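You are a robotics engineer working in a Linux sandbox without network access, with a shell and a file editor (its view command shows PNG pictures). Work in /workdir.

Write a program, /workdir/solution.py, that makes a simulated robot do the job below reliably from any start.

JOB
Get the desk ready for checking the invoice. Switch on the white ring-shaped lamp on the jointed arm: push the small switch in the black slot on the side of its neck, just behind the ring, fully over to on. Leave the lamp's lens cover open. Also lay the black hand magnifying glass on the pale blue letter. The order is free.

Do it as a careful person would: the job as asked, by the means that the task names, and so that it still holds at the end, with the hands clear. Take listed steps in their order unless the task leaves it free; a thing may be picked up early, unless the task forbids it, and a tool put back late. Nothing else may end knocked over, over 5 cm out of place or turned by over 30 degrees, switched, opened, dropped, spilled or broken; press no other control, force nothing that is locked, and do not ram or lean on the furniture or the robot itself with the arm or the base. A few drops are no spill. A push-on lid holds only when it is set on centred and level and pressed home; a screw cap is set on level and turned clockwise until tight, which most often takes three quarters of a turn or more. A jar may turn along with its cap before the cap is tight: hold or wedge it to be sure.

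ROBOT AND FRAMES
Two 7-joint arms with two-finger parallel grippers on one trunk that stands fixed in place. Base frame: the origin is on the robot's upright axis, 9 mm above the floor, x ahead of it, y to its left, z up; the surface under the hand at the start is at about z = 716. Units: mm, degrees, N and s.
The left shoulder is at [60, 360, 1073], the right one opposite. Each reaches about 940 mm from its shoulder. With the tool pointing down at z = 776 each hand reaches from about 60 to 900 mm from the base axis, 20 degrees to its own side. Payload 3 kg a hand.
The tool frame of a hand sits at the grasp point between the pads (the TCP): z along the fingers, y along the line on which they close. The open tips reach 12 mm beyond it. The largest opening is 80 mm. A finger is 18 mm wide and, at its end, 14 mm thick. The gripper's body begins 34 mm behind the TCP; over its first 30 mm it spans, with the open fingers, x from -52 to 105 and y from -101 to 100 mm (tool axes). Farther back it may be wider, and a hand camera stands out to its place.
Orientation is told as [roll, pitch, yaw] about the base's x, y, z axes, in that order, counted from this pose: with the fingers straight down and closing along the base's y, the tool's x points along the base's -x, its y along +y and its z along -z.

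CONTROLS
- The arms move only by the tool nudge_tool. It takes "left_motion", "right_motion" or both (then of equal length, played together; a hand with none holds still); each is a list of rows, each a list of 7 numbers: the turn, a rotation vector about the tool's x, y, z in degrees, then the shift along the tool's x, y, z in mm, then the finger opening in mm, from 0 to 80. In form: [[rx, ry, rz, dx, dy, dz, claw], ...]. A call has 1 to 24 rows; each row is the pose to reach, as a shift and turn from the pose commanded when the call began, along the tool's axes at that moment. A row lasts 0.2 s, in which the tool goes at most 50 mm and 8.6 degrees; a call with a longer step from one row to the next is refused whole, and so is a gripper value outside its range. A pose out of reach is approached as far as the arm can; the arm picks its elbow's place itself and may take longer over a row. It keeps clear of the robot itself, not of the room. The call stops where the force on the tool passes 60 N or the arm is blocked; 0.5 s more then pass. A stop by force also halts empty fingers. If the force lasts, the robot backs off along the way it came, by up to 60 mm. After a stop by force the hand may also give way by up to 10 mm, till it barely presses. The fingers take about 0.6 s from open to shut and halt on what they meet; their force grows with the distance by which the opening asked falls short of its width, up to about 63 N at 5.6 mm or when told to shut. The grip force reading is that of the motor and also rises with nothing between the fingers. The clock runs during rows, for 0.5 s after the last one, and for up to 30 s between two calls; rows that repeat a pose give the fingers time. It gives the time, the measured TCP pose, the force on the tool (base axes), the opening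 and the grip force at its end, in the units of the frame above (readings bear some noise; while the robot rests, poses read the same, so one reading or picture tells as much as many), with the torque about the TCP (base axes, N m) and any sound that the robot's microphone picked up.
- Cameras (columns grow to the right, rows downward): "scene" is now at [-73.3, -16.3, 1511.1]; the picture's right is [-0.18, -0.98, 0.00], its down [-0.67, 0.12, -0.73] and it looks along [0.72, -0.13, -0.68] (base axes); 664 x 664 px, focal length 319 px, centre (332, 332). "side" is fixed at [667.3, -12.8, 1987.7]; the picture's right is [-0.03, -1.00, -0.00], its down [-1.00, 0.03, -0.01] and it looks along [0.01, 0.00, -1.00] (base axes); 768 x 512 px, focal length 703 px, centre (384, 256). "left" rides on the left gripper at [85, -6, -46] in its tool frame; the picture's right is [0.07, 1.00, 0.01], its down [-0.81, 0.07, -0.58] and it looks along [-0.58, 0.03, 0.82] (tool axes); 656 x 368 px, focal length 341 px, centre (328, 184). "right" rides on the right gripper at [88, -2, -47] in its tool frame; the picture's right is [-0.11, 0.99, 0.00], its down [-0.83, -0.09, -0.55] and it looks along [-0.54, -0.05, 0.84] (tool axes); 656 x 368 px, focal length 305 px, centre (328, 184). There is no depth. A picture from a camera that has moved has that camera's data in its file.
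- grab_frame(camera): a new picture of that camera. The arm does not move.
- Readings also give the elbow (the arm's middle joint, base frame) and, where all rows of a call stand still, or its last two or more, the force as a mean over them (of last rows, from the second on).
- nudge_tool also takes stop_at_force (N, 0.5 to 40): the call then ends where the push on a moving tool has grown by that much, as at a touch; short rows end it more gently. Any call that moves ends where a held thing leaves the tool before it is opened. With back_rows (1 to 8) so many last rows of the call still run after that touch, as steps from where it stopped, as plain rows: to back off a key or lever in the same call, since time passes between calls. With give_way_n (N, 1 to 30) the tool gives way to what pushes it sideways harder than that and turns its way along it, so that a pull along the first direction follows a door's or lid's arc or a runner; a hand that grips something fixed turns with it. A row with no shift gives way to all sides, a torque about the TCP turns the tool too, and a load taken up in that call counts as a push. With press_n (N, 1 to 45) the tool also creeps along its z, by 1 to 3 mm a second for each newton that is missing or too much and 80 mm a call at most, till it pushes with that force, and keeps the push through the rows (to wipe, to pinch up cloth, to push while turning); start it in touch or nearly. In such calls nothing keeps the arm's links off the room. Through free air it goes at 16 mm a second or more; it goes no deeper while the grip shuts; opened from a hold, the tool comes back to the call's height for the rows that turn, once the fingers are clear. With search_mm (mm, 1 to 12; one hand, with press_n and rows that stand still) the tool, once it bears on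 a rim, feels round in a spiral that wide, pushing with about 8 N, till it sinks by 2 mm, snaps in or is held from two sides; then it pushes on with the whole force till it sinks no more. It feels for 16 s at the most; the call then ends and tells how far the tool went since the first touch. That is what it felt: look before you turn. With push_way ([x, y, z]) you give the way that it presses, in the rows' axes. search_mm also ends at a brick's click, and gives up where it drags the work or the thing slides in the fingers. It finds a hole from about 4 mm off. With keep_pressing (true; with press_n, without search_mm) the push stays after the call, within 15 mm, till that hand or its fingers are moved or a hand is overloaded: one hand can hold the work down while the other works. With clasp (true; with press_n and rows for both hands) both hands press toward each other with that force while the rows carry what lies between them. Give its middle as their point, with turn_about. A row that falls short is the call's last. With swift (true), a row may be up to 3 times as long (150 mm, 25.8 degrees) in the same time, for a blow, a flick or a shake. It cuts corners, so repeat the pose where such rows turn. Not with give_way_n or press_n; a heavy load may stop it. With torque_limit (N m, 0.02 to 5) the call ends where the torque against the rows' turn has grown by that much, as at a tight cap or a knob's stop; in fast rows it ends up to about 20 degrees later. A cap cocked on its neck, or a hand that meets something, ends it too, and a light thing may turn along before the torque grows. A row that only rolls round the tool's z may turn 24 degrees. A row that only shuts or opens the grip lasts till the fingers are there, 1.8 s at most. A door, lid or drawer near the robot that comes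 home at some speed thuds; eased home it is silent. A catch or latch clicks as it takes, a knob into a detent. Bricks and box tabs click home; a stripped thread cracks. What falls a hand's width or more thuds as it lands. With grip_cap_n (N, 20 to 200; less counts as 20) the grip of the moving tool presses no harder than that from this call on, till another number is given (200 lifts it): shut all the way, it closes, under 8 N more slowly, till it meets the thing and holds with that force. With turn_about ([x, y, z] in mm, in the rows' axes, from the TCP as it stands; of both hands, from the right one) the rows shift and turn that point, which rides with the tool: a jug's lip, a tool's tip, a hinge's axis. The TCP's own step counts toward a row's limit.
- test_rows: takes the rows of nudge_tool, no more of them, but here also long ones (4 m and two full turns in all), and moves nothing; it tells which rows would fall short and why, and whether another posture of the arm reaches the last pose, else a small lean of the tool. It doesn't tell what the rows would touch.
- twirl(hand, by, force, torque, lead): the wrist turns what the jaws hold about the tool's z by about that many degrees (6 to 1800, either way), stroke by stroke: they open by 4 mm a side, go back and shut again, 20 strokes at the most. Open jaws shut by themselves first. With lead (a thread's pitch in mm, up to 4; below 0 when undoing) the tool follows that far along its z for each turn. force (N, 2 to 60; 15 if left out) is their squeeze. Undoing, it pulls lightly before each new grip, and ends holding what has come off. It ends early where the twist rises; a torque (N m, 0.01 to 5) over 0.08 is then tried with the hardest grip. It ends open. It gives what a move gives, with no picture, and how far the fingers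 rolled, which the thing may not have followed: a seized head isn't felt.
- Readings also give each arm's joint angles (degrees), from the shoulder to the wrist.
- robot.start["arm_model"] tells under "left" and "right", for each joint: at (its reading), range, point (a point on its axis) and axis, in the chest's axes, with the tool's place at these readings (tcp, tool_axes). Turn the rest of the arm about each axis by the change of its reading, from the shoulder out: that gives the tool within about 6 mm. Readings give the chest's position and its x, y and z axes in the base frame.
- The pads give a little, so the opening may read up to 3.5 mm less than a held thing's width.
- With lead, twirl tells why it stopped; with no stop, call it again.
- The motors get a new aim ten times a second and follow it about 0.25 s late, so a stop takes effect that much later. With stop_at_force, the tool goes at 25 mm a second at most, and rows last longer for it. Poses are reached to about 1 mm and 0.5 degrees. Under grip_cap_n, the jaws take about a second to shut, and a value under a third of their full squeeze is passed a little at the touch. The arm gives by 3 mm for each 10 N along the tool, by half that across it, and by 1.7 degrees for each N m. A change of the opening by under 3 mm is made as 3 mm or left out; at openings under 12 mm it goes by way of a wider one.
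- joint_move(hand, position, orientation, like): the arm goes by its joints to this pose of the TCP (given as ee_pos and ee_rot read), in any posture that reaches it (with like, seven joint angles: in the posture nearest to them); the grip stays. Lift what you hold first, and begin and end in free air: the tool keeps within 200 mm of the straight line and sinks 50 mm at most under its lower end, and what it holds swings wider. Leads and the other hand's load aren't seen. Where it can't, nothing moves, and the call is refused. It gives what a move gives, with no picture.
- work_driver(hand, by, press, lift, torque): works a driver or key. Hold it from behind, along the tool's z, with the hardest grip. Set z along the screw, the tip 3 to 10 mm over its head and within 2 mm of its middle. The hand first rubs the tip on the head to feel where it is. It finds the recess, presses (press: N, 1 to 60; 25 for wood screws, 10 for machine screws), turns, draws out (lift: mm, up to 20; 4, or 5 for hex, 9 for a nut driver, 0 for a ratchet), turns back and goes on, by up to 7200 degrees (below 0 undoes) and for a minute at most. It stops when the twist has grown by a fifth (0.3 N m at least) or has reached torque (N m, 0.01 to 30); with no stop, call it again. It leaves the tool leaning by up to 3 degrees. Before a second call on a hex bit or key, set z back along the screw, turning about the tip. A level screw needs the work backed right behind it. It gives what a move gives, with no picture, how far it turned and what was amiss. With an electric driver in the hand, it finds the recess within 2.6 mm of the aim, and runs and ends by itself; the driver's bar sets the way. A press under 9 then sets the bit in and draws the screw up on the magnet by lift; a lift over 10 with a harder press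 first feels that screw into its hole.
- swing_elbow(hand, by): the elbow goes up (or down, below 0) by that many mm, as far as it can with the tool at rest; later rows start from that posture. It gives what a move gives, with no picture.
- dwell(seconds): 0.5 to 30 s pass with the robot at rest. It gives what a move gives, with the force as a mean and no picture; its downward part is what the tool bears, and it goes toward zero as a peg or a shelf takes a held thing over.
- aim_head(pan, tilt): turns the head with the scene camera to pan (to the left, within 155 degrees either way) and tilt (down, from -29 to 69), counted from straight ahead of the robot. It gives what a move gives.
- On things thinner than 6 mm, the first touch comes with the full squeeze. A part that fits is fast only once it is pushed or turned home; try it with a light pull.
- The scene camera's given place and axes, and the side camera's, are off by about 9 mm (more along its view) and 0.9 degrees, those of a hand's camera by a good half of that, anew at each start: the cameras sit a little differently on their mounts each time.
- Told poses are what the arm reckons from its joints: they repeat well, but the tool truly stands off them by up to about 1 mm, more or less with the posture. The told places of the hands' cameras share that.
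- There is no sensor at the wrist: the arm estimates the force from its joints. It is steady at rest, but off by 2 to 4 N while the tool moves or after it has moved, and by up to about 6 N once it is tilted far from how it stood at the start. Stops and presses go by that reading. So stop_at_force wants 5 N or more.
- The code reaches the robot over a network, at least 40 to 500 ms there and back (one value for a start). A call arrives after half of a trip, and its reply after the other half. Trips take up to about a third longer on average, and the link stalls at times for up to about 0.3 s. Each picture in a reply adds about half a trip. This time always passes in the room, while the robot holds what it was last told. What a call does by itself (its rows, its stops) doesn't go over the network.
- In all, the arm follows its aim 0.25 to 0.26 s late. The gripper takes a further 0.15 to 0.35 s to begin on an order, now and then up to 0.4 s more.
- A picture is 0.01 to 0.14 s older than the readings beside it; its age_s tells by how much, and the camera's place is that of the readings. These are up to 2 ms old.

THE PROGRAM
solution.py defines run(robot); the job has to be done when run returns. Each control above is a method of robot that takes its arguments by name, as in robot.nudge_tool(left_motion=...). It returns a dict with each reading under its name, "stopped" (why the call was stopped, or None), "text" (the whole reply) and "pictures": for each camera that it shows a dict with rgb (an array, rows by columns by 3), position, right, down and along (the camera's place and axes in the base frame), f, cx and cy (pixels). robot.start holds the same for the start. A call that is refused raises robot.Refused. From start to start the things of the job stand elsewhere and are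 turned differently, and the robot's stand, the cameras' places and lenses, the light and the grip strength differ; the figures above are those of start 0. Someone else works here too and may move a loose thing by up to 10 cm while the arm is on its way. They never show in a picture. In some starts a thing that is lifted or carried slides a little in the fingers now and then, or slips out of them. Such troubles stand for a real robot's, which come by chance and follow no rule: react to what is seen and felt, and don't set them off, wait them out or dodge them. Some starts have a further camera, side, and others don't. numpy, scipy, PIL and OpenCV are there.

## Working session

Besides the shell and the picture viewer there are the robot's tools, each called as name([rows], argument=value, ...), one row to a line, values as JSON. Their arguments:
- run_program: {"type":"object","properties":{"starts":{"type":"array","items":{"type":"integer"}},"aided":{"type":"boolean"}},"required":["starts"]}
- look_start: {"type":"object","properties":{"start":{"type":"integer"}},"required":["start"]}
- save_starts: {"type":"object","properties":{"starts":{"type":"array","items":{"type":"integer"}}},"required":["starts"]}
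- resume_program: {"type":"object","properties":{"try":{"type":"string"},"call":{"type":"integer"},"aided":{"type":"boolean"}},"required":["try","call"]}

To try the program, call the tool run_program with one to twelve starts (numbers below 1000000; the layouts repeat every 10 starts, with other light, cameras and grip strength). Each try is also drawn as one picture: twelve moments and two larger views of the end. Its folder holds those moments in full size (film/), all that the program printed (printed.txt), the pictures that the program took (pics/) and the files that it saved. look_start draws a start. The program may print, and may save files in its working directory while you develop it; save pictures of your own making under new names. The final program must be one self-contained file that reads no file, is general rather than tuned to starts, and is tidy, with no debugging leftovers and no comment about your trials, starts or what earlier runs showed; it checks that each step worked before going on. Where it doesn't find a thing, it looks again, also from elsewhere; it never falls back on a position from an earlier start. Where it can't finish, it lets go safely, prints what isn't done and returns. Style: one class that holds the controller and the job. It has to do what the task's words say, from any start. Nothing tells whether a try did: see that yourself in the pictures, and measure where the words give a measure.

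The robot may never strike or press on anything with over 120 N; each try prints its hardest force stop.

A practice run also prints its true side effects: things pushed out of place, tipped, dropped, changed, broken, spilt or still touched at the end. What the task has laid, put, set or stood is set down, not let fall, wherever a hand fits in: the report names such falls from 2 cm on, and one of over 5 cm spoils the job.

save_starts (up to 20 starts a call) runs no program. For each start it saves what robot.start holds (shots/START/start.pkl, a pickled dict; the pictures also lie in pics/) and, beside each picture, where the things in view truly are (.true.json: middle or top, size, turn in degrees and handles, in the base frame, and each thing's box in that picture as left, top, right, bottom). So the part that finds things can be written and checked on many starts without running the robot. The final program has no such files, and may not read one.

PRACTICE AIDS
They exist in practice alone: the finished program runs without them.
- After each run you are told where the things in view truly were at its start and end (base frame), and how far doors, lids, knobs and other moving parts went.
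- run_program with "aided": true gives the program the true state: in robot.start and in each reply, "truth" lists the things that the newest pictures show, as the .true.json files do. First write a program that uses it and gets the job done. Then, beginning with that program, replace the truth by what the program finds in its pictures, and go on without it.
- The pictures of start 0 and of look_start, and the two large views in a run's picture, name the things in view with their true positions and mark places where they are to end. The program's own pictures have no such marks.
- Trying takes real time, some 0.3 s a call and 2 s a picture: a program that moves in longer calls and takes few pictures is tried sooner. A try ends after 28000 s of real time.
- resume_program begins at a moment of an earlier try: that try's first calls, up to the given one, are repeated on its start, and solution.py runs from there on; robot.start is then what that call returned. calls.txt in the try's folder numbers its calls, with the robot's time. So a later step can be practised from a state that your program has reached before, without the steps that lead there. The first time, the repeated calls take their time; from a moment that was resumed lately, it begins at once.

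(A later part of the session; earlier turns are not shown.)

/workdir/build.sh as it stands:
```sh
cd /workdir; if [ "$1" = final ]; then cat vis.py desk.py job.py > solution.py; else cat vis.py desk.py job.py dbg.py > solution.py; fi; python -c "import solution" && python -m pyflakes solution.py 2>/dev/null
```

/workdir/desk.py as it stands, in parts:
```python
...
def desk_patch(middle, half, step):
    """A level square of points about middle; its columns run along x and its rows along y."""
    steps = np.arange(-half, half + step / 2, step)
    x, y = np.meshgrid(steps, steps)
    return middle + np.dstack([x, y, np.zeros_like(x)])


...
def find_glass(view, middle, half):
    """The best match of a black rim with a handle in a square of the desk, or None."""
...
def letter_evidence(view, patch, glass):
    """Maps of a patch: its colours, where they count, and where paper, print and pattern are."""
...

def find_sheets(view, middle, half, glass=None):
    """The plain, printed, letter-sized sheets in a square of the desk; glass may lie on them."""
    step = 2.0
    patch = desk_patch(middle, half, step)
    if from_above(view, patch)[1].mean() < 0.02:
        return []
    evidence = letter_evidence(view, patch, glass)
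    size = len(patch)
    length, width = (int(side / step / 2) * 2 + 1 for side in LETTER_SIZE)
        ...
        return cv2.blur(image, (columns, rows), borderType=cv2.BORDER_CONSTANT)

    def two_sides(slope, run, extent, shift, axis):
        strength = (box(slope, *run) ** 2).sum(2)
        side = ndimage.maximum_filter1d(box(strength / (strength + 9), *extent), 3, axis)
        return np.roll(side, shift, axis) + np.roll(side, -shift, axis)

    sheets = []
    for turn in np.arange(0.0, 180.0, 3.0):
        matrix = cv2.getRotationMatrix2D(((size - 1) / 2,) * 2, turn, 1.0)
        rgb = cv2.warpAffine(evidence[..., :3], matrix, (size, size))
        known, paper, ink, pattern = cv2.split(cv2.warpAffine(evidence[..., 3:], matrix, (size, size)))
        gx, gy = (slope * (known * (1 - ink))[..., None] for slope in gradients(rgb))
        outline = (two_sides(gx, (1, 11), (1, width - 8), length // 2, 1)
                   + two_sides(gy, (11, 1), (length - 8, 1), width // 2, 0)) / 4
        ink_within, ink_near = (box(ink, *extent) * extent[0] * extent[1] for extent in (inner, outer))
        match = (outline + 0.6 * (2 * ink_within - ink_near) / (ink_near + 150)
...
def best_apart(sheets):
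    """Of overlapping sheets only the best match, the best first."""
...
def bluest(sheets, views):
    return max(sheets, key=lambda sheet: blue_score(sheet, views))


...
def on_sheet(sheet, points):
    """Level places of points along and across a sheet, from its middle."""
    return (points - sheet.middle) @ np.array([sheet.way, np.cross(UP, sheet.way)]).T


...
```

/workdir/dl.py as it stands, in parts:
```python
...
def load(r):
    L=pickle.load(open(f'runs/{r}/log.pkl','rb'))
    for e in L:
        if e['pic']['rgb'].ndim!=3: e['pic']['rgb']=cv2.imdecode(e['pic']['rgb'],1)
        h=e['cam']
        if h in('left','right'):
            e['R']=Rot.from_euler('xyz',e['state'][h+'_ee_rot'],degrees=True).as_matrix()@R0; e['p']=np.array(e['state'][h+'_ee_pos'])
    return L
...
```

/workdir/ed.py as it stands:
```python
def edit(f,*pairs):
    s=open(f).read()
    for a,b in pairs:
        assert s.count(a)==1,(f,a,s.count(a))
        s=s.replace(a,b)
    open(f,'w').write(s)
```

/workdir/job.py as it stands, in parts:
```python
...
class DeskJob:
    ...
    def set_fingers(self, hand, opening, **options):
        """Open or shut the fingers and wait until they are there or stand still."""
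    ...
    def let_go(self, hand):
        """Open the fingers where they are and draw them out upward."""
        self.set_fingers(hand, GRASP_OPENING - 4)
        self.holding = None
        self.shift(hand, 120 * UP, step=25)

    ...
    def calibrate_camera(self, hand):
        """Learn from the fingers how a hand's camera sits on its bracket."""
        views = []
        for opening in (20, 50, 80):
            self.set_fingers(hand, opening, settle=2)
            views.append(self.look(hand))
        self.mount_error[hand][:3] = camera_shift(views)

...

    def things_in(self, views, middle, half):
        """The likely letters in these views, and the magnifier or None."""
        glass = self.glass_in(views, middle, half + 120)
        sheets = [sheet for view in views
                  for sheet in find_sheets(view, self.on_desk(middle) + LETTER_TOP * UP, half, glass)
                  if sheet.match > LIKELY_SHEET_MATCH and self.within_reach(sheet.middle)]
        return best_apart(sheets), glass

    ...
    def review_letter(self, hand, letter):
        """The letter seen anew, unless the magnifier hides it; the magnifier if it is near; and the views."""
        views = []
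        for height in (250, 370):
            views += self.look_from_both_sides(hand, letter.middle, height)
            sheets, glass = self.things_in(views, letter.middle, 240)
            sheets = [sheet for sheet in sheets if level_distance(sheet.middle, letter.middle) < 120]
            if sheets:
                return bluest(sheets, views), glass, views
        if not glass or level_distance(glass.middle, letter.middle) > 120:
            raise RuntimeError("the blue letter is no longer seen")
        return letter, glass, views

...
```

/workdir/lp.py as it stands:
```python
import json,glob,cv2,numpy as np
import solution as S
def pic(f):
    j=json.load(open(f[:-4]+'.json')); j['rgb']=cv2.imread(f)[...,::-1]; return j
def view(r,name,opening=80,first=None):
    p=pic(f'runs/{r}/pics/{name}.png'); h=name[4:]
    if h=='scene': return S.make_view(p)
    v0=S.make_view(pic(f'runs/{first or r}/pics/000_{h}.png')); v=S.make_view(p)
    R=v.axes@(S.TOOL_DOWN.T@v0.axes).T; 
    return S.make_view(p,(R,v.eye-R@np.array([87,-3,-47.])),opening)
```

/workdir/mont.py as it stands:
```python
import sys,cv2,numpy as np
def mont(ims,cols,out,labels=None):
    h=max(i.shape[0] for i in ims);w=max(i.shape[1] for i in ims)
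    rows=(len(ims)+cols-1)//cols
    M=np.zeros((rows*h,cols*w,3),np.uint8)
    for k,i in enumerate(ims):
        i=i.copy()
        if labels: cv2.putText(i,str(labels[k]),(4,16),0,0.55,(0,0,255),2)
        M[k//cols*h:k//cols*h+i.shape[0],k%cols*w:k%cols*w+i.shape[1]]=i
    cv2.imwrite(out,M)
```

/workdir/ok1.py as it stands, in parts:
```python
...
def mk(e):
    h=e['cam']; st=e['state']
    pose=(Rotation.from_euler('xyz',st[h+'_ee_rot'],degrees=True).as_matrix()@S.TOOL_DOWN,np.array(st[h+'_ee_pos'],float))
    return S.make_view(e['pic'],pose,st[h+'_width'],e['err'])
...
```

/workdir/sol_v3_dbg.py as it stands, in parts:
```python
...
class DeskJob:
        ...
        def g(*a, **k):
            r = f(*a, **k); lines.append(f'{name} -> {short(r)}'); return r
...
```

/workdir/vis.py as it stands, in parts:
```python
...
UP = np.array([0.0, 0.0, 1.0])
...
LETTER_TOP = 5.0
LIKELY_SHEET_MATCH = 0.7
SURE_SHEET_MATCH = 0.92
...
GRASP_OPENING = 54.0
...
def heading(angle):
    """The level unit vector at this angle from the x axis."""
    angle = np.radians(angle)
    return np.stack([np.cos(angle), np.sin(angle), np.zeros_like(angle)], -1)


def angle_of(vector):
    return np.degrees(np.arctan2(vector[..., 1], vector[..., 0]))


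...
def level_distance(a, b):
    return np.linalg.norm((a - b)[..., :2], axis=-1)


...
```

run_program(starts=[50,51,52,53,54,55,56,57,58,59,63,64])

```text
start 50: the program ran to its end; ended at 359 s after 289 calls; force stops 0; side effects: none; picture: runs/023_start50/film.png
truly, at the start (base frame, mm): magnifier lamp switch middle [832.0, 175.0, 1076.0], slid to 0.0 (shut 0.0, open 14.0); magnifying glass middle [503.0, -452.0, 725.0], turned 75.0 degrees; blue letter middle [764.0, -176.0, 719.0], turned -2.0 degrees; magnifier lamp lens cover middle [762.0, 85.0, 1067.0], turned to 104.6 degrees (shut 0.0, open 110.0); magnifier lamp head middle [807.0, 117.0, 965.0], turned to 10.0 degrees (shut -80.0, open 40.0)
truly, at the end (base frame, mm): magnifier lamp switch middle [825.0, 167.0, 1048.0], slid to 14.0 (shut 0.0, open 14.0); magnifying glass middle [760.0, -167.0, 729.0], turned -155.0 degrees; blue letter middle [767.0, -173.0, 719.0], turned 0.0 degrees
truly, parts that move: magnifier lamp switch slides from 0 (shut) to 14 (open) mm: 0 at the start, 0 to 14 on the way, 14 at the end; magnifier lamp lens cover turns from 0 (shut) to 110 (open) degrees: 104.6 at the start, 104.3 to 104.6 on the way, 104.3 at the end; magnifier lamp head turns from -80 (shut) to 40 (open) degrees: 10 at the start, 9.4 to 10 on the way, 9.4 at the end; magnifier lamp upper arm turns from -15 (shut) to 85 (open) degrees: -15 at the start, -15 to -14.9 on the way, -14.9 at the end; letter scale pan slides from -2 (shut) to 52 (open) mm: 35.7 at the start, 35.7 to 52 on the way, 52 at the end; radio power switch slides from 0 (shut) to 14 (open) mm: 0 at the start, 0 to 0 on the way, 0 at the end; radio volume dial turns from 0 (shut) to 240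 (open) degrees: 0 at the start, 0 to 0 on the way, 0 at the end; radio tuning dial turns from 0 (shut) to 280 (open) degrees: 35 at the start, 35 to 35 on the way, 35 at the end
The lamp is switched on.
The magnifying glass lies on the blue letter.

start 51: the program ran to its end; ended at 347 s after 286 calls; force stops 0; side effects: none; picture: runs/023_start51/film.png
truly, at the start (base frame, mm): magnifier lamp switch middle [876.0, 112.0, 1087.0], slid to 0.0 (shut 0.0, open 14.0); magnifying glass middle [667.0, -386.0, 737.0], turned 98.0 degrees; blue letter middle [808.0, -316.0, 730.0], turned -7.0 degrees
truly, at the end (base frame, mm): magnifier lamp switch middle [870.0, 107.0, 1068.0], slid to 14.0 (shut 0.0, open 14.0); magnifying glass middle [832.0, -311.0, 741.0], turned -65.0 degrees; blue letter middle [829.0, -302.0, 730.0], turned -8.0 degrees
truly, parts that move: magnifier lamp switch slides from 0 (shut) to 14 (open) mm: 0 at the start, 0 to 14 on the way, 14 at the end; magnifier lamp lens cover turns from 0 (shut) to 110 (open) degrees: 104.9 at the start, 104.1 to 104.9 on the way, 104.1 at the end; magnifier lamp head turns from -80 (shut) to 40 (open) degrees: 10 at the start, 10 to 10 on the way, 10 at the end; magnifier lamp upper arm turns from -15 (shut) to 85 (open) degrees: -15 at the start, -15 to -14.9 on the way, -14.9 at the end; letter scale pan slides from -2 (shut) to 52 (open) mm: 35.9 at the start, 35.9 to 43 on the way, 43 at the end; radio power switch slides from 0 (shut) to 14 (open) mm: 0 at the start, 0 to 0 on the way, 0 at the end; radio volume dial turns from 0 (shut) to 240 (open) degrees: 0 at the start, 0 to 0 on the way, 0 at the end; radio tuning dial turns from 0 (shut) to 280 (open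) degrees: 35 at the start, 35 to 35 on the way, 35 at the end
The lamp is switched on.
The magnifying glass lies on the blue letter.

start 52: the program ran to its end; ended at 158 s after 110 calls; force stops 0; side effects: none; picture: runs/023_start52/film.png
truly, at the start (base frame, mm): magnifier lamp switch middle [801.0, 269.0, 1079.0], slid to 0.0 (shut 0.0, open 14.0); magnifying glass middle [533.0, -309.0, 729.0], turned 1.0 degrees; blue letter middle [765.0, -128.0, 722.0], turned -92.0 degrees; magnifier lamp lens cover middle [740.0, 171.0, 1070.0], turned to 103.6 degrees (shut 0.0, open 110.0); magnifier lamp head middle [782.0, 209.0, 969.0], turned to 10.0 degrees (shut -80.0, open 40.0); magnifier lamp upper arm middle [934.0, 344.0, 1166.0], turned to -15.0 degrees (shut -15.0, open 85.0)
truly, at the end (base frame, mm): magnifier lamp switch middle [797.0, 263.0, 1063.0], slid to 14.0 (shut 0.0, open 14.0); magnifying glass middle [768.0, -127.0, 733.0], turned 66.0 degrees; blue letter middle [768.0, -127.0, 722.0], turned -90.0 degrees
truly, parts that move: magnifier lamp switch slides from 0 (shut) to 14 (open) mm: 0 at the start, 0 to 14 on the way, 14 at the end; magnifier lamp lens cover turns from 0 (shut) to 110 (open) degrees: 103.6 at the start, 103.4 to 103.6 on the way, 103.4 at the end; magnifier lamp head turns from -80 (shut) to 40 (open) degrees: 10 at the start, 10 to 10 on the way, 10 at the end; magnifier lamp upper arm turns from -15 (shut) to 85 (open) degrees: -15 at the start, -15 to -14.9 on the way, -14.9 at the end; letter scale pan slides from -2 (shut) to 52 (open) mm: 35.9 at the start, 35.9 to 40.5 on the way, 40.5 at the end; radio power switch slides from 0 (shut) to 14 (open) mm: 0 at the start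, 0 to 0 on the way, 0 at the end; radio volume dial turns from 0 (shut) to 240 (open) degrees: 0 at the start, 0 to 0 on the way, 0 at the end; radio tuning dial turns from 0 (shut) to 280 (open) degrees: 35 at the start, 35 to 35 on the way, 35 at the end
The lamp is switched on.
The magnifying glass lies on the blue letter.

start 53: the program ran to its end; ended at 128 s after 106 calls; force stops 0; side effects: none; picture: runs/023_start53/film.png
truly, at the start (base frame, mm): magnifier lamp switch middle [815.0, 272.0, 1089.0], slid to 0.0 (shut 0.0, open 14.0); magnifying glass middle [565.0, 27.0, 738.0], turned -82.0 degrees; blue letter middle [780.0, -110.0, 732.0], turned -89.0 degrees; magnifier lamp lens cover middle [752.0, 171.0, 1074.0], turned to 98.2 degrees (shut 0.0, open 110.0); magnifier lamp head middle [797.0, 211.0, 978.0], turned to 10.0 degrees (shut -80.0, open 40.0); magnifier lamp upper arm middle [949.0, 347.0, 1175.0], turned to -15.0 degrees (shut -15.0, open 85.0)
truly, at the end (base frame, mm): magnifier lamp switch middle [811.0, 266.0, 1072.0], slid to 14.0 (shut 0.0, open 14.0); magnifying glass middle [796.0, -117.0, 742.0], turned -59.0 degrees; blue letter middle [784.0, -109.0, 732.0], turned -88.0 degrees
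truly, parts that move: magnifier lamp switch slides from 0 (shut) to 14 (open) mm: 0 at the start, 0 to 14 on the way, 14 at the end; magnifier lamp lens cover turns from 0 (shut) to 110 (open) degrees: 98.2 at the start, 98 to 98.2 on the way, 98 at the end; magnifier lamp head turns from -80 (shut) to 40 (open) degrees: 10 at the start, 10 to 10 on the way, 10 at the end; magnifier lamp upper arm turns from -15 (shut) to 85 (open) degrees: -15 at the start, -15 to -14.9 on the way, -14.9 at the end; letter scale pan slides from -2 (shut) to 52 (open) mm: 35.5 at the start, 35.5 to 40.1 on the way, 40.1 at the end; radio power switch slides from 0 (shut) to 14 (open) mm: 0 at the start, 0 to 0 on the way, 0 at the end; radio volume dial turns from 0 (shut) to 240 (open) degrees: 0 at the start, 0 to 0 on the way, 0 at the end; radio tuning dial turns from 0 (shut) to 280 (open) degrees: 35 at the start, 35 to 35 on the way, 35 at the end
The lamp is switched on.
The magnifying glass lies on the blue letter.

start 54: the program ran to its end; ended at 138 s after 139 calls; force stops 0; side effects: magnifying glass was let fall 2 cm into its place; picture: runs/023_start54/film.png
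truly, at the start (base frame, mm): magnifier lamp switch middle [738.0, -491.0, 1089.0], slid to 0.0 (shut 0.0, open 14.0); magnifying glass middle [167.0, -816.0, 738.0], turned -139.0 degrees; blue letter middle [394.0, -767.0, 732.0], turned -36.0 degrees; magnifier lamp lens cover middle [627.0, -512.0, 1083.0], turned to 107.0 degrees (shut 0.0, open 110.0)
truly, at the end (base frame, mm): magnifier lamp switch middle [727.0, -491.0, 1062.0], slid to 14.0 (shut 0.0, open 14.0); magnifying glass middle [403.0, -778.0, 743.0], turned -85.0 degrees; blue letter middle [399.0, -771.0, 732.0], turned -35.0 degrees; magnifier lamp lens cover middle [623.0, -513.0, 1066.0], turned to 106.7 degrees (shut 0.0, open 110.0); small cabinet door middle [540.0, 817.0, 1079.0], turned to 10.3 degrees (shut 0.0, open 95.0); magnifier lamp head middle [679.0, -518.0, 963.0], turned to 9.8 degrees (shut -80.0, open 40.0)
truly, parts that move: magnifier lamp switch slides from 0 (shut) to 14 (open) mm: 0 at the start, 0 to 14 on the way, 14 at the end; magnifier lamp lens cover turns from 0 (shut) to 110 (open) degrees: 107 at the start, 106.7 to 107 on the way, 106.7 at the end; small cabinet door turns from 0 (shut) to 95 (open) degrees: 10.3 at the start, 10.3 to 10.3 on the way, 10.3 at the end; magnifier lamp head turns from -80 (shut) to 40 (open) degrees: 10 at the start, 9.8 to 10 on the way, 9.8 at the end; magnifier lamp upper arm turns from -15 (shut) to 85 (open) degrees: -15 at the start, -15 to -14.9 on the way, -15 at the end; letter scale pan slides from -2 (shut) to 52 (open) mm: 35.9 at the start, 35.9 to 52 on the way, 51.7 at the end; radio power switch slides from 0 (shut) to 14 (open) mm: 0 at the start, 0 to 0 on the way, 0 at the end; radio volume dial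 turns from 0 (shut) to 240 (open) degrees: 0 at the start, 0 to 0 on the way, 0 at the end
The lamp is switched on.
The magnifying glass lies on the blue letter.

start 55: the program ran to its end; ended at 140 s after 118 calls; force stops 0; side effects: none; picture: runs/023_start55/film.png
truly, at the start (base frame, mm): magnifier lamp switch middle [696.0, 299.0, 1087.0], slid to 0.0 (shut 0.0, open 14.0); magnifying glass middle [404.0, -172.0, 737.0], turned 153.0 degrees; blue letter middle [653.0, -80.0, 730.0], turned 89.0 degrees; magnifier lamp lens cover middle [630.0, 204.0, 1078.0], turned to 104.3 degrees (shut 0.0, open 110.0); magnifier lamp head middle [674.0, 239.0, 976.0], turned to 10.0 degrees (shut -80.0, open 40.0); magnifier lamp upper arm middle [833.0, 366.0, 1174.0], turned to -15.0 degrees (shut -15.0, open 85.0); letter scale pan middle [633.0, 288.0, 851.0], slid to 35.9 (shut -2.0, open 52.0)
truly, at the end (base frame, mm): magnifier lamp switch middle [689.0, 292.0, 1060.0], slid to 14.0 (shut 0.0, open 14.0); magnifying glass middle [641.0, -52.0, 741.0], turned -85.0 degrees; blue letter middle [657.0, -79.0, 730.0], turned 90.0 degrees
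truly, parts that move: magnifier lamp switch slides from 0 (shut) to 14 (open) mm: 0 at the start, 0 to 14 on the way, 14 at the end; magnifier lamp lens cover turns from 0 (shut) to 110 (open) degrees: 104.3 at the start, 104 to 104.3 on the way, 104 at the end; magnifier lamp head turns from -80 (shut) to 40 (open) degrees: 10 at the start, 9.9 to 10 on the way, 9.9 at the end; magnifier lamp upper arm turns from -15 (shut) to 85 (open) degrees: -15 at the start, -15 to -14.9 on the way, -14.9 at the end; letter scale pan slides from -2 (shut) to 52 (open) mm: 35.9 at the start, 35.9 to 52 on the way, 52 at the end; radio power switch slides from 0 (shut) to 14 (open) mm: 0 at the start, 0 to 0 on the way, 0 at the end; radio volume dial turns from 0 (shut) to 240 (open) degrees: 0 at the start, 0 to 0 on the way, 0 at the end; radio tuning dial turns from 0 (shut) to 280 (open) degrees: 35 at the start, 35 to 35 on the way, 35 at the end
The lamp is switched on.
The magnifying glass lies on the blue letter.

start 56: the program ran to its end; ended at 111 s after 112 calls; force stops 0; side effects: none; picture: runs/023_start56/film.png
truly, at the start (base frame, mm): magnifier lamp switch middle [809.0, 218.0, 1080.0], slid to 0.0 (shut 0.0, open 14.0); magnifying glass middle [504.0, -233.0, 730.0], turned 31.0 degrees; blue letter middle [741.0, -148.0, 723.0], turned -89.0 degrees; magnifier lamp lens cover middle [742.0, 123.0, 1070.0], turned to 102.1 degrees (shut 0.0, open 110.0)
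truly, at the end (base frame, mm): magnifier lamp switch middle [803.0, 210.0, 1053.0], slid to 14.0 (shut 0.0, open 14.0); magnifying glass middle [747.0, -146.0, 735.0], turned 66.0 degrees; blue letter middle [745.0, -146.0, 723.0], turned -87.0 degrees
truly, parts that move: magnifier lamp switch slides from 0 (shut) to 14 (open) mm: 0 at the start, 0 to 14 on the way, 14 at the end; magnifier lamp lens cover turns from 0 (shut) to 110 (open) degrees: 102.1 at the start, 101.8 to 102.1 on the way, 101.8 at the end; magnifier lamp upper arm turns from -15 (shut) to 85 (open) degrees: -15 at the start, -15 to -14.9 on the way, -15 at the end; magnifier lamp head turns from -80 (shut) to 40 (open) degrees: 10 at the start, 9.7 to 10 on the way, 9.7 at the end; letter scale pan slides from -2 (shut) to 52 (open) mm: 35.5 at the start, 35.5 to 52 on the way, 52 at the end; radio power switch slides from 0 (shut) to 14 (open) mm: 0 at the start, 0 to 0 on the way, 0 at the end; radio volume dial turns from 0 (shut) to 240 (open) degrees: 0 at the start, 0 to 0 on the way, 0 at the end; radio tuning dial turns from 0 (shut) to 280 (open) degrees: 35 at the start, 35 to 35 on the way, 35 at the end
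The lamp is switched on.
The magnifying glass lies on the blue letter.

start 57: the program ran to its end; ended at 205 s after 171 calls; force stops 0; side effects: none; picture: runs/023_start57/film.png
truly, at the start (base frame, mm): magnifier lamp switch middle [668.0, 388.0, 1076.0], slid to 0.0 (shut 0.0, open 14.0); magnifying glass middle [446.0, -245.0, 726.0], turned 95.0 degrees; blue letter middle [649.0, 22.0, 719.0], turned -76.0 degrees; magnifier lamp lens cover middle [607.0, 289.0, 1066.0], turned to 102.4 degrees (shut 0.0, open 110.0)
truly, at the end (base frame, mm): magnifier lamp switch middle [664.0, 382.0, 1059.0], slid to 14.0 (shut 0.0, open 14.0); magnifying glass middle [646.0, 22.0, 730.0], turned 66.0 degrees; blue letter middle [651.0, 24.0, 719.0], turned -75.0 degrees; magnifier lamp lens cover middle [608.0, 287.0, 1059.0], turned to 102.2 degrees (shut 0.0, open 110.0); magnifier lamp upper arm middle [800.0, 462.0, 1160.0], turned to -14.6 degrees (shut -15.0, open 85.0)
truly, parts that move: magnifier lamp switch slides from 0 (shut) to 14 (open) mm: 0 at the start, 0 to 14 on the way, 14 at the end; magnifier lamp lens cover turns from 0 (shut) to 110 (open) degrees: 102.4 at the start, 102.2 to 102.4 on the way, 102.2 at the end; magnifier lamp upper arm turns from -15 (shut) to 85 (open) degrees: -15 at the start, -15 to -14.6 on the way, -14.6 at the end; magnifier lamp head turns from -80 (shut) to 40 (open) degrees: 10 at the start, 10 to 10 on the way, 10 at the end; letter scale pan slides from -2 (shut) to 52 (open) mm: 35.4 at the start, 35.4 to 41.8 on the way, 41.8 at the end; radio power switch slides from 0 (shut) to 14 (open) mm: 0 at the start, 0 to 0 on the way, 0 at the end; radio volume dial turns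 from 0 (shut) to 240 (open) degrees: 0 at the start, 0 to 0 on the way, 0 at the end; radio tuning dial turns from 0 (shut) to 280 (open) degrees: 35 at the start, 35 to 35 on the way, 35 at the end
The lamp is switched on.
The magnifying glass lies on the blue letter.

start 58: the program ran to its end; ended at 146 s after 104 calls; force stops 0; side effects: none; picture: runs/023_start58/film.png
truly, at the start (base frame, mm): magnifier lamp switch middle [900.0, 68.0, 1082.0], slid to 0.0 (shut 0.0, open 14.0); magnifying glass middle [579.0, -380.0, 731.0], turned -148.0 degrees; blue letter middle [806.0, -308.0, 725.0], turned -94.0 degrees; magnifier lamp lens cover middle [826.0, -19.0, 1073.0], turned to 104.4 degrees (shut 0.0, open 110.0); magnifier lamp head middle [873.0, 11.0, 971.0], turned to 10.0 degrees (shut -80.0, open 40.0); magnifier lamp upper arm middle [1043.0, 123.0, 1168.0], turned to -15.0 degrees (shut -15.0, open 85.0)
truly, at the end (base frame, mm): magnifier lamp switch middle [894.0, 64.0, 1064.0], slid to 14.0 (shut 0.0, open 14.0); magnifying glass middle [799.0, -320.0, 735.0], turned -85.0 degrees; blue letter middle [810.0, -307.0, 725.0], turned -92.0 degrees
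truly, parts that move: magnifier lamp switch slides from 0 (shut) to 14 (open) mm: 0 at the start, 0 to 14 on the way, 14 at the end; magnifier lamp lens cover turns from 0 (shut) to 110 (open) degrees: 104.4 at the start, 104.1 to 104.4 on the way, 104.1 at the end; magnifier lamp head turns from -80 (shut) to 40 (open) degrees: 10 at the start, 10 to 10 on the way, 10 at the end; magnifier lamp upper arm turns from -15 (shut) to 85 (open) degrees: -15 at the start, -15 to -14.9 on the way, -14.9 at the end; letter scale pan slides from -2 (shut) to 52 (open) mm: 35.4 at the start, 35.4 to 40.7 on the way, 40.7 at the end; radio power switch slides from 0 (shut) to 14 (open) mm: 0 at the start, 0 to 0 on the way, 0 at the end; radio volume dial turns from 0 (shut) to 240 (open) degrees: 0 at the start, 0 to 0 on the way, 0 at the end; radio tuning dial turns from 0 (shut) to 280 (open) degrees: 35 at the start, 35 to 35 on the way, 35 at the end
The lamp is switched on.
The magnifying glass lies on the blue letter.

start 59: the program ran to its end; ended at 112 s after 104 calls; force stops 0; side effects: none; picture: runs/023_start59/film.png
truly, at the start (base frame, mm): magnifier lamp switch middle [813.0, 315.0, 1076.0], slid to 0.0 (shut 0.0, open 14.0); magnifying glass middle [535.0, -235.0, 726.0], turned 31.0 degrees; blue letter middle [761.0, -125.0, 720.0], turned -3.0 degrees; magnifier lamp lens cover middle [747.0, 216.0, 1062.0], turned to 98.6 degrees (shut 0.0, open 110.0); magnifier lamp head middle [793.0, 255.0, 966.0], turned to 10.0 degrees (shut -80.0, open 40.0); magnifier lamp upper arm middle [949.0, 386.0, 1163.0], turned to -15.0 degrees (shut -15.0, open 85.0)
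truly, at the end (base frame, mm): magnifier lamp switch middle [809.0, 308.0, 1059.0], slid to 14.0 (shut 0.0, open 14.0); magnifying glass middle [755.0, -115.0, 730.0], turned 77.0 degrees; blue letter middle [762.0, -123.0, 720.0], turned -2.0 degrees
truly, parts that move: magnifier lamp switch slides from 0 (shut) to 14 (open) mm: 0 at the start, 0 to 14 on the way, 14 at the end; magnifier lamp lens cover turns from 0 (shut) to 110 (open) degrees: 98.6 at the start, 98.4 to 98.6 on the way, 98.4 at the end; magnifier lamp head turns from -80 (shut) to 40 (open) degrees: 10 at the start, 10 to 10 on the way, 10 at the end; magnifier lamp upper arm turns from -15 (shut) to 85 (open) degrees: -15 at the start, -15 to -14.9 on the way, -14.9 at the end; letter scale pan slides from -2 (shut) to 52 (open) mm: 35.6 at the start, 35.6 to 40.8 on the way, 40.8 at the end; radio power switch slides from 0 (shut) to 14 (open) mm: 0 at the start, 0 to 0 on the way, 0 at the end; radio volume dial turns from 0 (shut) to 240 (open) degrees: 0 at the start, 0 to 0 on the way, 0 at the end; radio tuning dial turns from 0 (shut) to 280 (open) degrees: 35 at the start, 35 to 35 on the way, 35 at the end
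The lamp is switched on.
The magnifying glass lies on the blue letter.

start 63: the program ran to its end; ended at 108 s after 106 calls; force stops 0; side effects: none; picture: runs/023_start63/film.png
truly, at the start (base frame, mm): magnifier lamp switch middle [816.0, 271.0, 1089.0], slid to 0.0 (shut 0.0, open 14.0); magnifying glass middle [565.0, 26.0, 738.0], turned -82.0 degrees; blue letter middle [780.0, -110.0, 732.0], turned -89.0 degrees; magnifier lamp lens cover middle [752.0, 170.0, 1074.0], turned to 98.2 degrees (shut 0.0, open 110.0); magnifier lamp head middle [797.0, 211.0, 978.0], turned to 10.0 degrees (shut -80.0, open 40.0)
truly, at the end (base frame, mm): magnifier lamp switch middle [811.0, 265.0, 1072.0], slid to 14.0 (shut 0.0, open 14.0); magnifying glass middle [781.0, -121.0, 742.0], turned -77.0 degrees; blue letter middle [783.0, -109.0, 732.0], turned -88.0 degrees
truly, parts that move: magnifier lamp switch slides from 0 (shut) to 14 (open) mm: 0 at the start, 0 to 14 on the way, 14 at the end; magnifier lamp lens cover turns from 0 (shut) to 110 (open) degrees: 98.2 at the start, 98.1 to 98.2 on the way, 98.1 at the end; magnifier lamp head turns from -80 (shut) to 40 (open) degrees: 10 at the start, 10 to 10 on the way, 10 at the end; magnifier lamp upper arm turns from -15 (shut) to 85 (open) degrees: -15 at the start, -15 to -14.9 on the way, -14.9 at the end; letter scale pan slides from -2 (shut) to 52 (open) mm: 35.5 at the start, 35.5 to 40.4 on the way, 40.4 at the end; radio power switch slides from 0 (shut) to 14 (open) mm: 0 at the start, 0 to 0 on the way, 0 at the end; radio volume dial turns from 0 (shut) to 240 (open) degrees: 0 at the start, 0 to 0 on the way, 0 at the end; radio tuning dial turns from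 0 (shut) to 280 (open) degrees: 35 at the start, 35 to 35 on the way, 35 at the end
The lamp is switched on.
The magnifying glass lies on the blue letter.

start 64: the program ran to its end; ended at 109 s after 107 calls; force stops 0; side effects: none; picture: runs/023_start64/film.png
truly, at the start (base frame, mm): magnifier lamp switch middle [738.0, -491.0, 1089.0], slid to 0.0 (shut 0.0, open 14.0); magnifying glass middle [167.0, -817.0, 738.0], turned -139.0 degrees; blue letter middle [394.0, -767.0, 732.0], turned -36.0 degrees; magnifier lamp lens cover middle [627.0, -512.0, 1083.0], turned to 107.0 degrees (shut 0.0, open 110.0)
truly, at the end (base frame, mm): magnifier lamp switch middle [731.0, -491.0, 1066.0], slid to 14.0 (shut 0.0, open 14.0); magnifying glass middle [391.0, -761.0, 743.0], turned -89.0 degrees; blue letter middle [396.0, -767.0, 732.0], turned -35.0 degrees; magnifier lamp lens cover middle [626.0, -512.0, 1070.0], turned to 106.8 degrees (shut 0.0, open 110.0); magnifier lamp head middle [682.0, -518.0, 967.0], turned to 10.0 degrees (shut -80.0, open 40.0)
truly, parts that move: magnifier lamp switch slides from 0 (shut) to 14 (open) mm: 0 at the start, 0 to 14 on the way, 14 at the end; magnifier lamp lens cover turns from 0 (shut) to 110 (open) degrees: 107 at the start, 106.8 to 107 on the way, 106.8 at the end; magnifier lamp head turns from -80 (shut) to 40 (open) degrees: 10 at the start, 10 to 10 on the way, 10 at the end; magnifier lamp upper arm turns from -15 (shut) to 85 (open) degrees: -15 at the start, -15 to -14.3 on the way, -14.3 at the end; letter scale pan slides from -2 (shut) to 52 (open) mm: 35.9 at the start, 35.9 to 48.3 on the way, 48.3 at the end; radio power switch slides from 0 (shut) to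 14 (open) mm: 0 at the start, 0 to 0 on the way, 0 at the end; radio volume dial turns from 0 (shut) to 240 (open) degrees: 0 at the start, 0 to 0 on the way, 0 at the end; radio tuning dial turns from 0 (shut) to 280 (open) degrees: 35 at the start, 35 to 35 on the way, 35 at the end
The lamp is switched on.
The magnifying glass lies on the blue letter.
```

```bash
cd /workdir; head -3 runs/023_start51/calls.txt | cut -c1-200; sed -n '88,112p' runs/023_start51/calls.txt | cut -c1-150; ls runs/023_start51/pics | grep png | sed 's/_right.png//' | tr '\n' ' '; cat sp.py
```

```text
1 0.2 s test_rows
2 1.9 s nudge_tool
3 2.2 s test_rows
88 111.1 s nudge_tool
89 112.0 s nudge_tool
90 113.4 s nudge_tool
91 115.1 s nudge_tool
92 115.4 s test_rows
93 118.1 s nudge_tool
94 118.4 s grab_frame
95 118.8 s test_rows
96 120.5 s nudge_tool
97 120.8 s grab_frame
98 121.9 s test_rows
99 124.0 s nudge_tool
100 124.3 s grab_frame
101 124.7 s test_rows
102 127.5 s nudge_tool
103 127.7 s grab_frame
104 128.3 s test_rows
105 128.6 s test_rows
106 130.1 s nudge_tool
107 131.9 s nudge_tool
108 132.1 s grab_frame
109 136.1 s nudge_tool
110 137.1 s nudge_tool
111 138.7 s nudge_tool
112 139.7 s nudge_tool
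000_left.png 000 000_scene.png 000_side.png 005_scene.png 010_left.png 013_left.png 017_left.png 020_left.png 044_left.png 048_left.png 051_scene.png 053 056 058 062 065 069 073 076 085 089 093 096 098 101 112 115 118 122 128 134 137 140 151 154 158 161 166 172 175 183 186 190 193 198 204 207 210 221 224 227 230 233 237 242 248 251 254 256 258 260 263 265 267 269 271 281 284 287 290 296 301 304 308 310 317 321 import sys,glob,cv2,json,numpy as np
from mont import mont
# montage of a try's own pictures from call number A on
r,a,b,cols=sys.argv[1],int(sys.argv[2]),int(sys.argv[3]),int(sys.argv[4])
fs=[f for f in sorted(glob.glob(f'runs/{r}/pics/*.png')) if a<=int(f.split('/')[-1][:3])<=b]
w=1500//cols
mont([cv2.resize(cv2.imread(f),(w,w*368//656),interpolation=cv2.INTER_AREA) for f in fs],cols,'v/a.png',[f.split('/')[-1][:-4] for f in fs])
```

```bash
cd /workdir && python sp.py 023_start51 62 321 9
```

```text
(no output)
```

View /workdir/v/a.png

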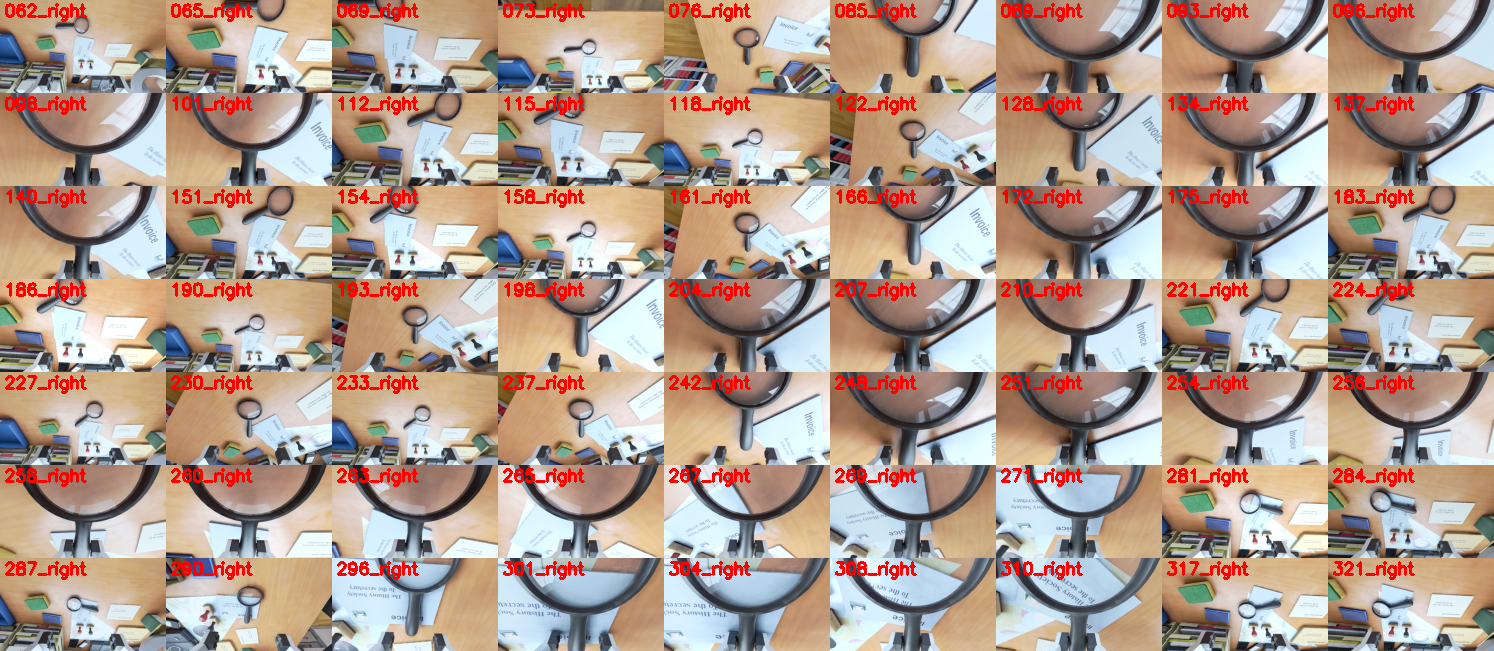

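```bash
cd /workdir && python sp.py 023_start54 76 321 8
```

```text
(no output)
```

View /workdir/v/a.png

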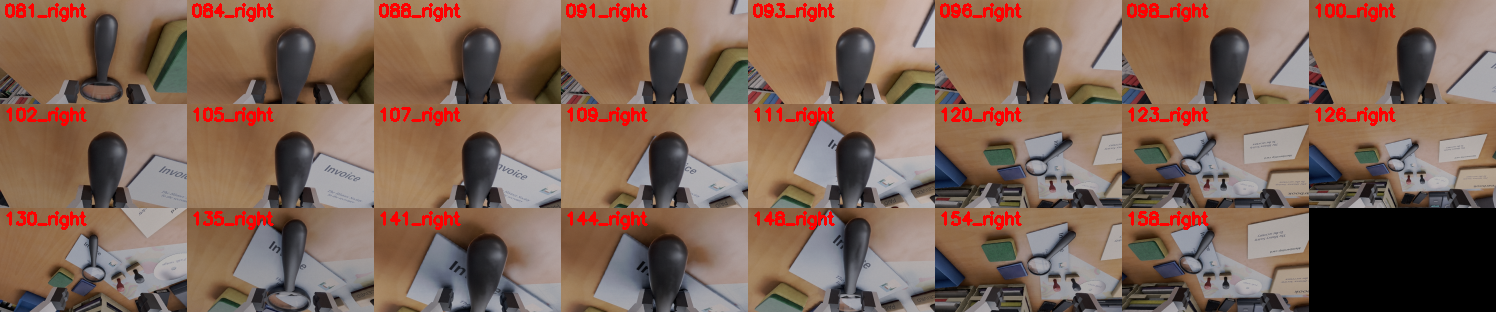

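```bash
cd /workdir && sed -n '92,132p' runs/023_start54/calls.txt | awk '{printf "%s:%s:%s ",$1,$2,substr($4,1,1)}'; for n in 105 107 109 111 144 148; do python -c "
import json;j=json.load(open('runs/023_start54/pics/${n}_right.json'));print($n,j['position'])"; done; python sp.py 023_start54 120 130 2
```

```text
92:92.4:g 93:93.5:n 94:93.6:g 95:94.7:n 96:94.8:g 97:99.2:n 98:100.0:n 99:101.2:n 100:102.8:n 101:102.9:t 102:104.9:n 103:105.0:g 104:105.2:t 105:106.8:n 106:106.9:g 107:107.9:t 108:109.4:n 109:109.5:g 110:109.8:t 111:111.8:n 112:111.9:g 113:112.2:t 114:112.3:t 115:113.6:n 116:115.2:n 117:115.3:g 118:119.0:n 119:119.8:n 120:121.2:n 121:122.0:n 122:122.2:g 123:124.0:n 124:124.8:n 125:125.0:g 126:126.0:n 127:126.9:n 128:127.0:g 129:127.5:n 130:128.9:n 131:130.6:n 132:130.7:t 105 [338.0, -601.0, 834.6]
107 [357.9, -617.6, 835.0]
109 [376.5, -634.6, 835.5]
111 [397.1, -652.6, 835.6]
144 [393.6, -655.0, 796.4]
148 [386.3, -666.3, 831.5]
```

View /workdir/v/a.png

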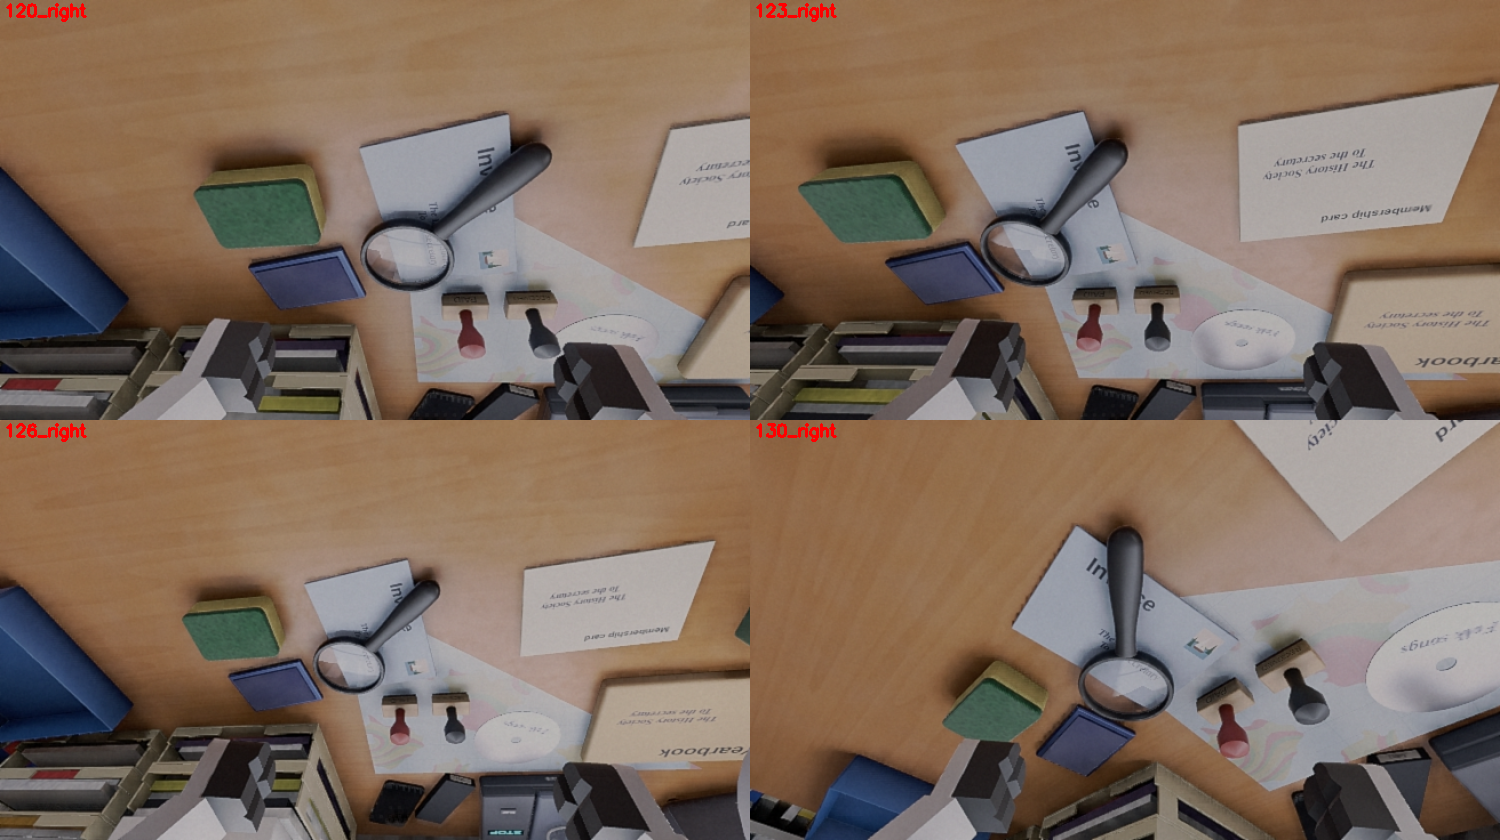

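```bash
cd /workdir && cat > rv1.py <<'E'
import lp,numpy as np,solution as S,glob,cv2
from types import SimpleNamespace as NS
r='023_start54'
print(sorted(f.split('/')[-1][:3] for f in glob.glob(f'runs/{r}/pics/0[5-7]*.png')))
true=NS(middle=np.array([396,-767,734.]),way=S.heading(-35.))
ims=[]
for n in ('120','123'):
    v=lp.view(r,n+'_right')
    for z in (726,730):
        m=np.array([396,-767,z*1.]); g=S.find_glass(v,m,360)
        print(n,z,'glass',g.middle.round(),round(g.match,2),[(S.on_sheet(true,s.middle).round().tolist(),round(S.angle_of(s.way)-180),round(float(s.match),2)) for s in S.find_sheets(v,m+5*S.UP,240,g)])
    e=S.letter_evidence(v,S.desk_patch(m+5*S.UP,240,2.),g)[40:200,40:200]
    ims+= [e[...,2::-1],e[...,4:7]*255]
cv2.imwrite('v/a.png',cv2.resize(np.hstack(ims).clip(0,255).astype(np.uint8),None,fx=2.2,fy=2.2))
E
python rv1.py
```

```text
['050', '054', '058', '061', '065', '068', '072', '075']
120 726 glass [ 405. -771.  726.] 0.94 [([44.0, -19.0], -126, 0.77)]
120 730 glass [ 402. -769.  730.] 0.96 [([6.0, 2.0], -36, 0.81)]
123 726 glass [ 403. -776.  726.] 0.98 [([42.0, -23.0], -129, 0.79), ([49.0, 205.0], -78, 0.75), ([57.0, 86.0], -114, 0.46)]
123 730 glass [ 402. -773.  730.] 0.97 [([6.0, -2.0], -36, 0.85), ([48.0, 207.0], -78, 0.76)]
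```

View /workdir/v/a.png

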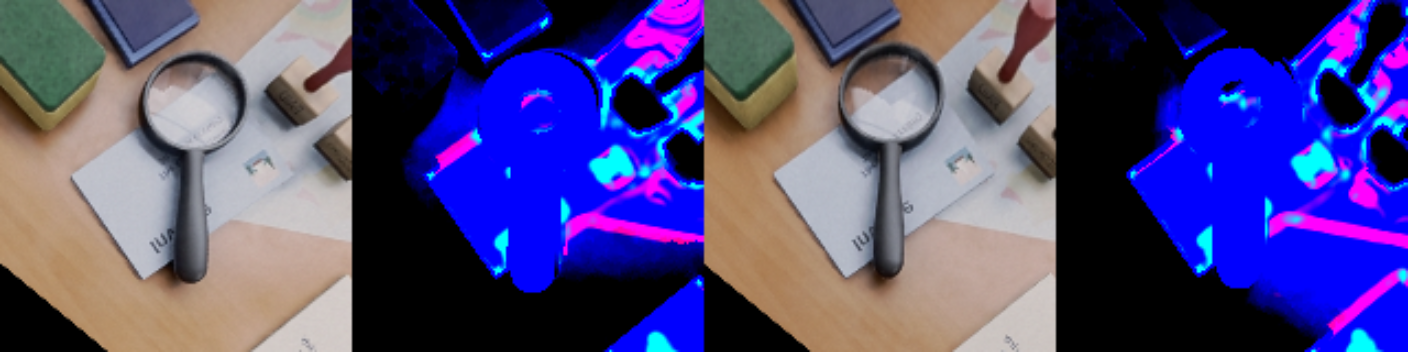

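```bash
cd /workdir && python - <<'E'
from ed import edit
edit('vis.py',('''LIKELY_SHEET_MATCH =''','''ANY_TURN = np.arange(0.0, 180.0, 3.0)
LIKELY_SHEET_MATCH ='''))
edit('desk.py',('def find_sheets(view, middle, half, glass=None):','def find_sheets(view, middle, half, turns, glass):'),
('for turn in np.arange(0.0, 180.0, 3.0):','for turn in turns:'))
edit('job.py',('def things_in(self, views, middle, half):','def things_in(self, views, middle, half, turns=ANY_TURN):'),
('LETTER_TOP * UP, half, glass)','LETTER_TOP * UP, half, turns, glass)'),
('''        views = []
        for height in (250, 370):''','''        views, turns = [], angle_of(letter.way) + np.arange(-45.0, 46.0, 3.0)
        for height in (250, 370):'''),
('self.things_in(views, letter.middle, 240)','self.things_in(views, letter.middle, 240, turns)'),
('''        """Open the fingers where they are and draw them out upward."""
        self.set_fingers(hand, GRASP_OPENING - 4)
''','''        """Open the fingers a little, so that they push nothing aside, and draw them out upward."""
        self.set_fingers(hand, min(self.state[f"{hand}_width"] + 16, GRASP_OPENING))
'''))
E
sh build.sh
cat > rv2.py <<'E'
from ok1 import *
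import glob
from multiprocessing import Pool
def one(r):
    cv2.setNumThreads(1)
    T=open(f'runs/{r}/trace.txt').read().split('\n'); L=load(r); grabs=[]; out=[]; letter=None
    for l in T:
        if l.startswith('  grab'): grabs.append(int(l.split('#')[1]))
        if l.startswith('find_letter') or l.startswith('measure_letter'):
            m=np.array(eval(re.search(r'middle=(\[.*?\])',l)[1])); vs=[mk(L[k]) for k in grabs[-2:]]
            letter=min(S.best_apart([s for v in vs for s in S.find_sheets(v,m,160,S.ANY_TURN,None)]),key=lambda s:S.level_distance(s.middle,m))
        if l.startswith('review_letter') and letter:
            vs=[mk(L[k]) for k in grabs[-2:]]; o=[]
            for dz in (-4,0,4):
                m=letter.middle+dz*S.UP
                g=max(filter(None,[S.find_glass(v,m-5*S.UP,360) for v in vs]),key=lambda g:g.match,default=None)
                sh=S.best_apart([s for v in vs for s in S.find_sheets(v,m,240,S.angle_of(letter.way)+np.arange(-45.,46,3),g) if s.match>.7])
                sh=[s for s in sh if S.level_distance(s.middle,m)<120]
                if sh: s=S.bluest(sh,vs); o.append('%d'%S.level_distance(s.middle,m)+('(%.2f)'%s.match if dz==0 else ''))
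                else: o.append('-')
            out.append(','.join(o))
    return r[1:3]+'/'+r[9:]+' '+' '.join(out[-2:])
rs=[f.split('/')[1] for f in sorted(glob.glob('runs/01[246]_*/log.pkl')+glob.glob('runs/02*/log.pkl'))]
with Pool(4) as p: print(' | '.join(p.map(one,rs)))
E
python rv2.py
```

```text
12/1 6,2(1.09),2 | 12/10 4,2(0.83),4 | 12/2 2,2(0.93),4 | 12/4 7,4(0.95),2 | 12/5 5,0(1.42),2 4,2(1.02),4 | 12/8 5,1(1.05),4 | 14/20 4,3(1.06),7 | 14/21 2,2(0.99),2 | 14/22 2,0(0.99),4 | 14/23 0,2(0.99),4 | 14/24 2,0(0.83),4 | 14/25 7,2(1.09),2 | 14/26 2,0(0.94),4 | 14/27 7,2(0.93),1 | 14/28 4,2(1.03),2 | 14/29 2,1(0.97),4 | 16/10  | 16/23  | 16/24  | 16/28  | 21/16 4,6(0.84),4 | 21/23 5,2(1.03),4 | 21/33 4,4(1.00),2 | 21/34 4,2(1.27),4 4,0(0.85),3 | 21/44 2,1(0.96),3 | 21/5 4,0(1.00),4 | 22/100 4,0(1.34),4 4,0(1.00),5 | 22/101 2,2(0.93),4 | 22/102 4,1(0.93),7 | 22/103 4,1(1.06),2 7,3(1.02),2 | 22/104 4,1(1.02),3 | 22/105 4,3(1.02),8 | 22/106 1,1(1.03),3 | 22/107 1,3(0.85),5 | 22/108 6,6(1.01),7 14,14(1.06),6 | 22/109 4,6(1.03),4 | 22/113 4,2(1.10),4 | 22/114 2,2(0.94),6
```

```bash
cd /workdir && python sp.py 023_start50 70 340 10
```

```text
(no output)
```

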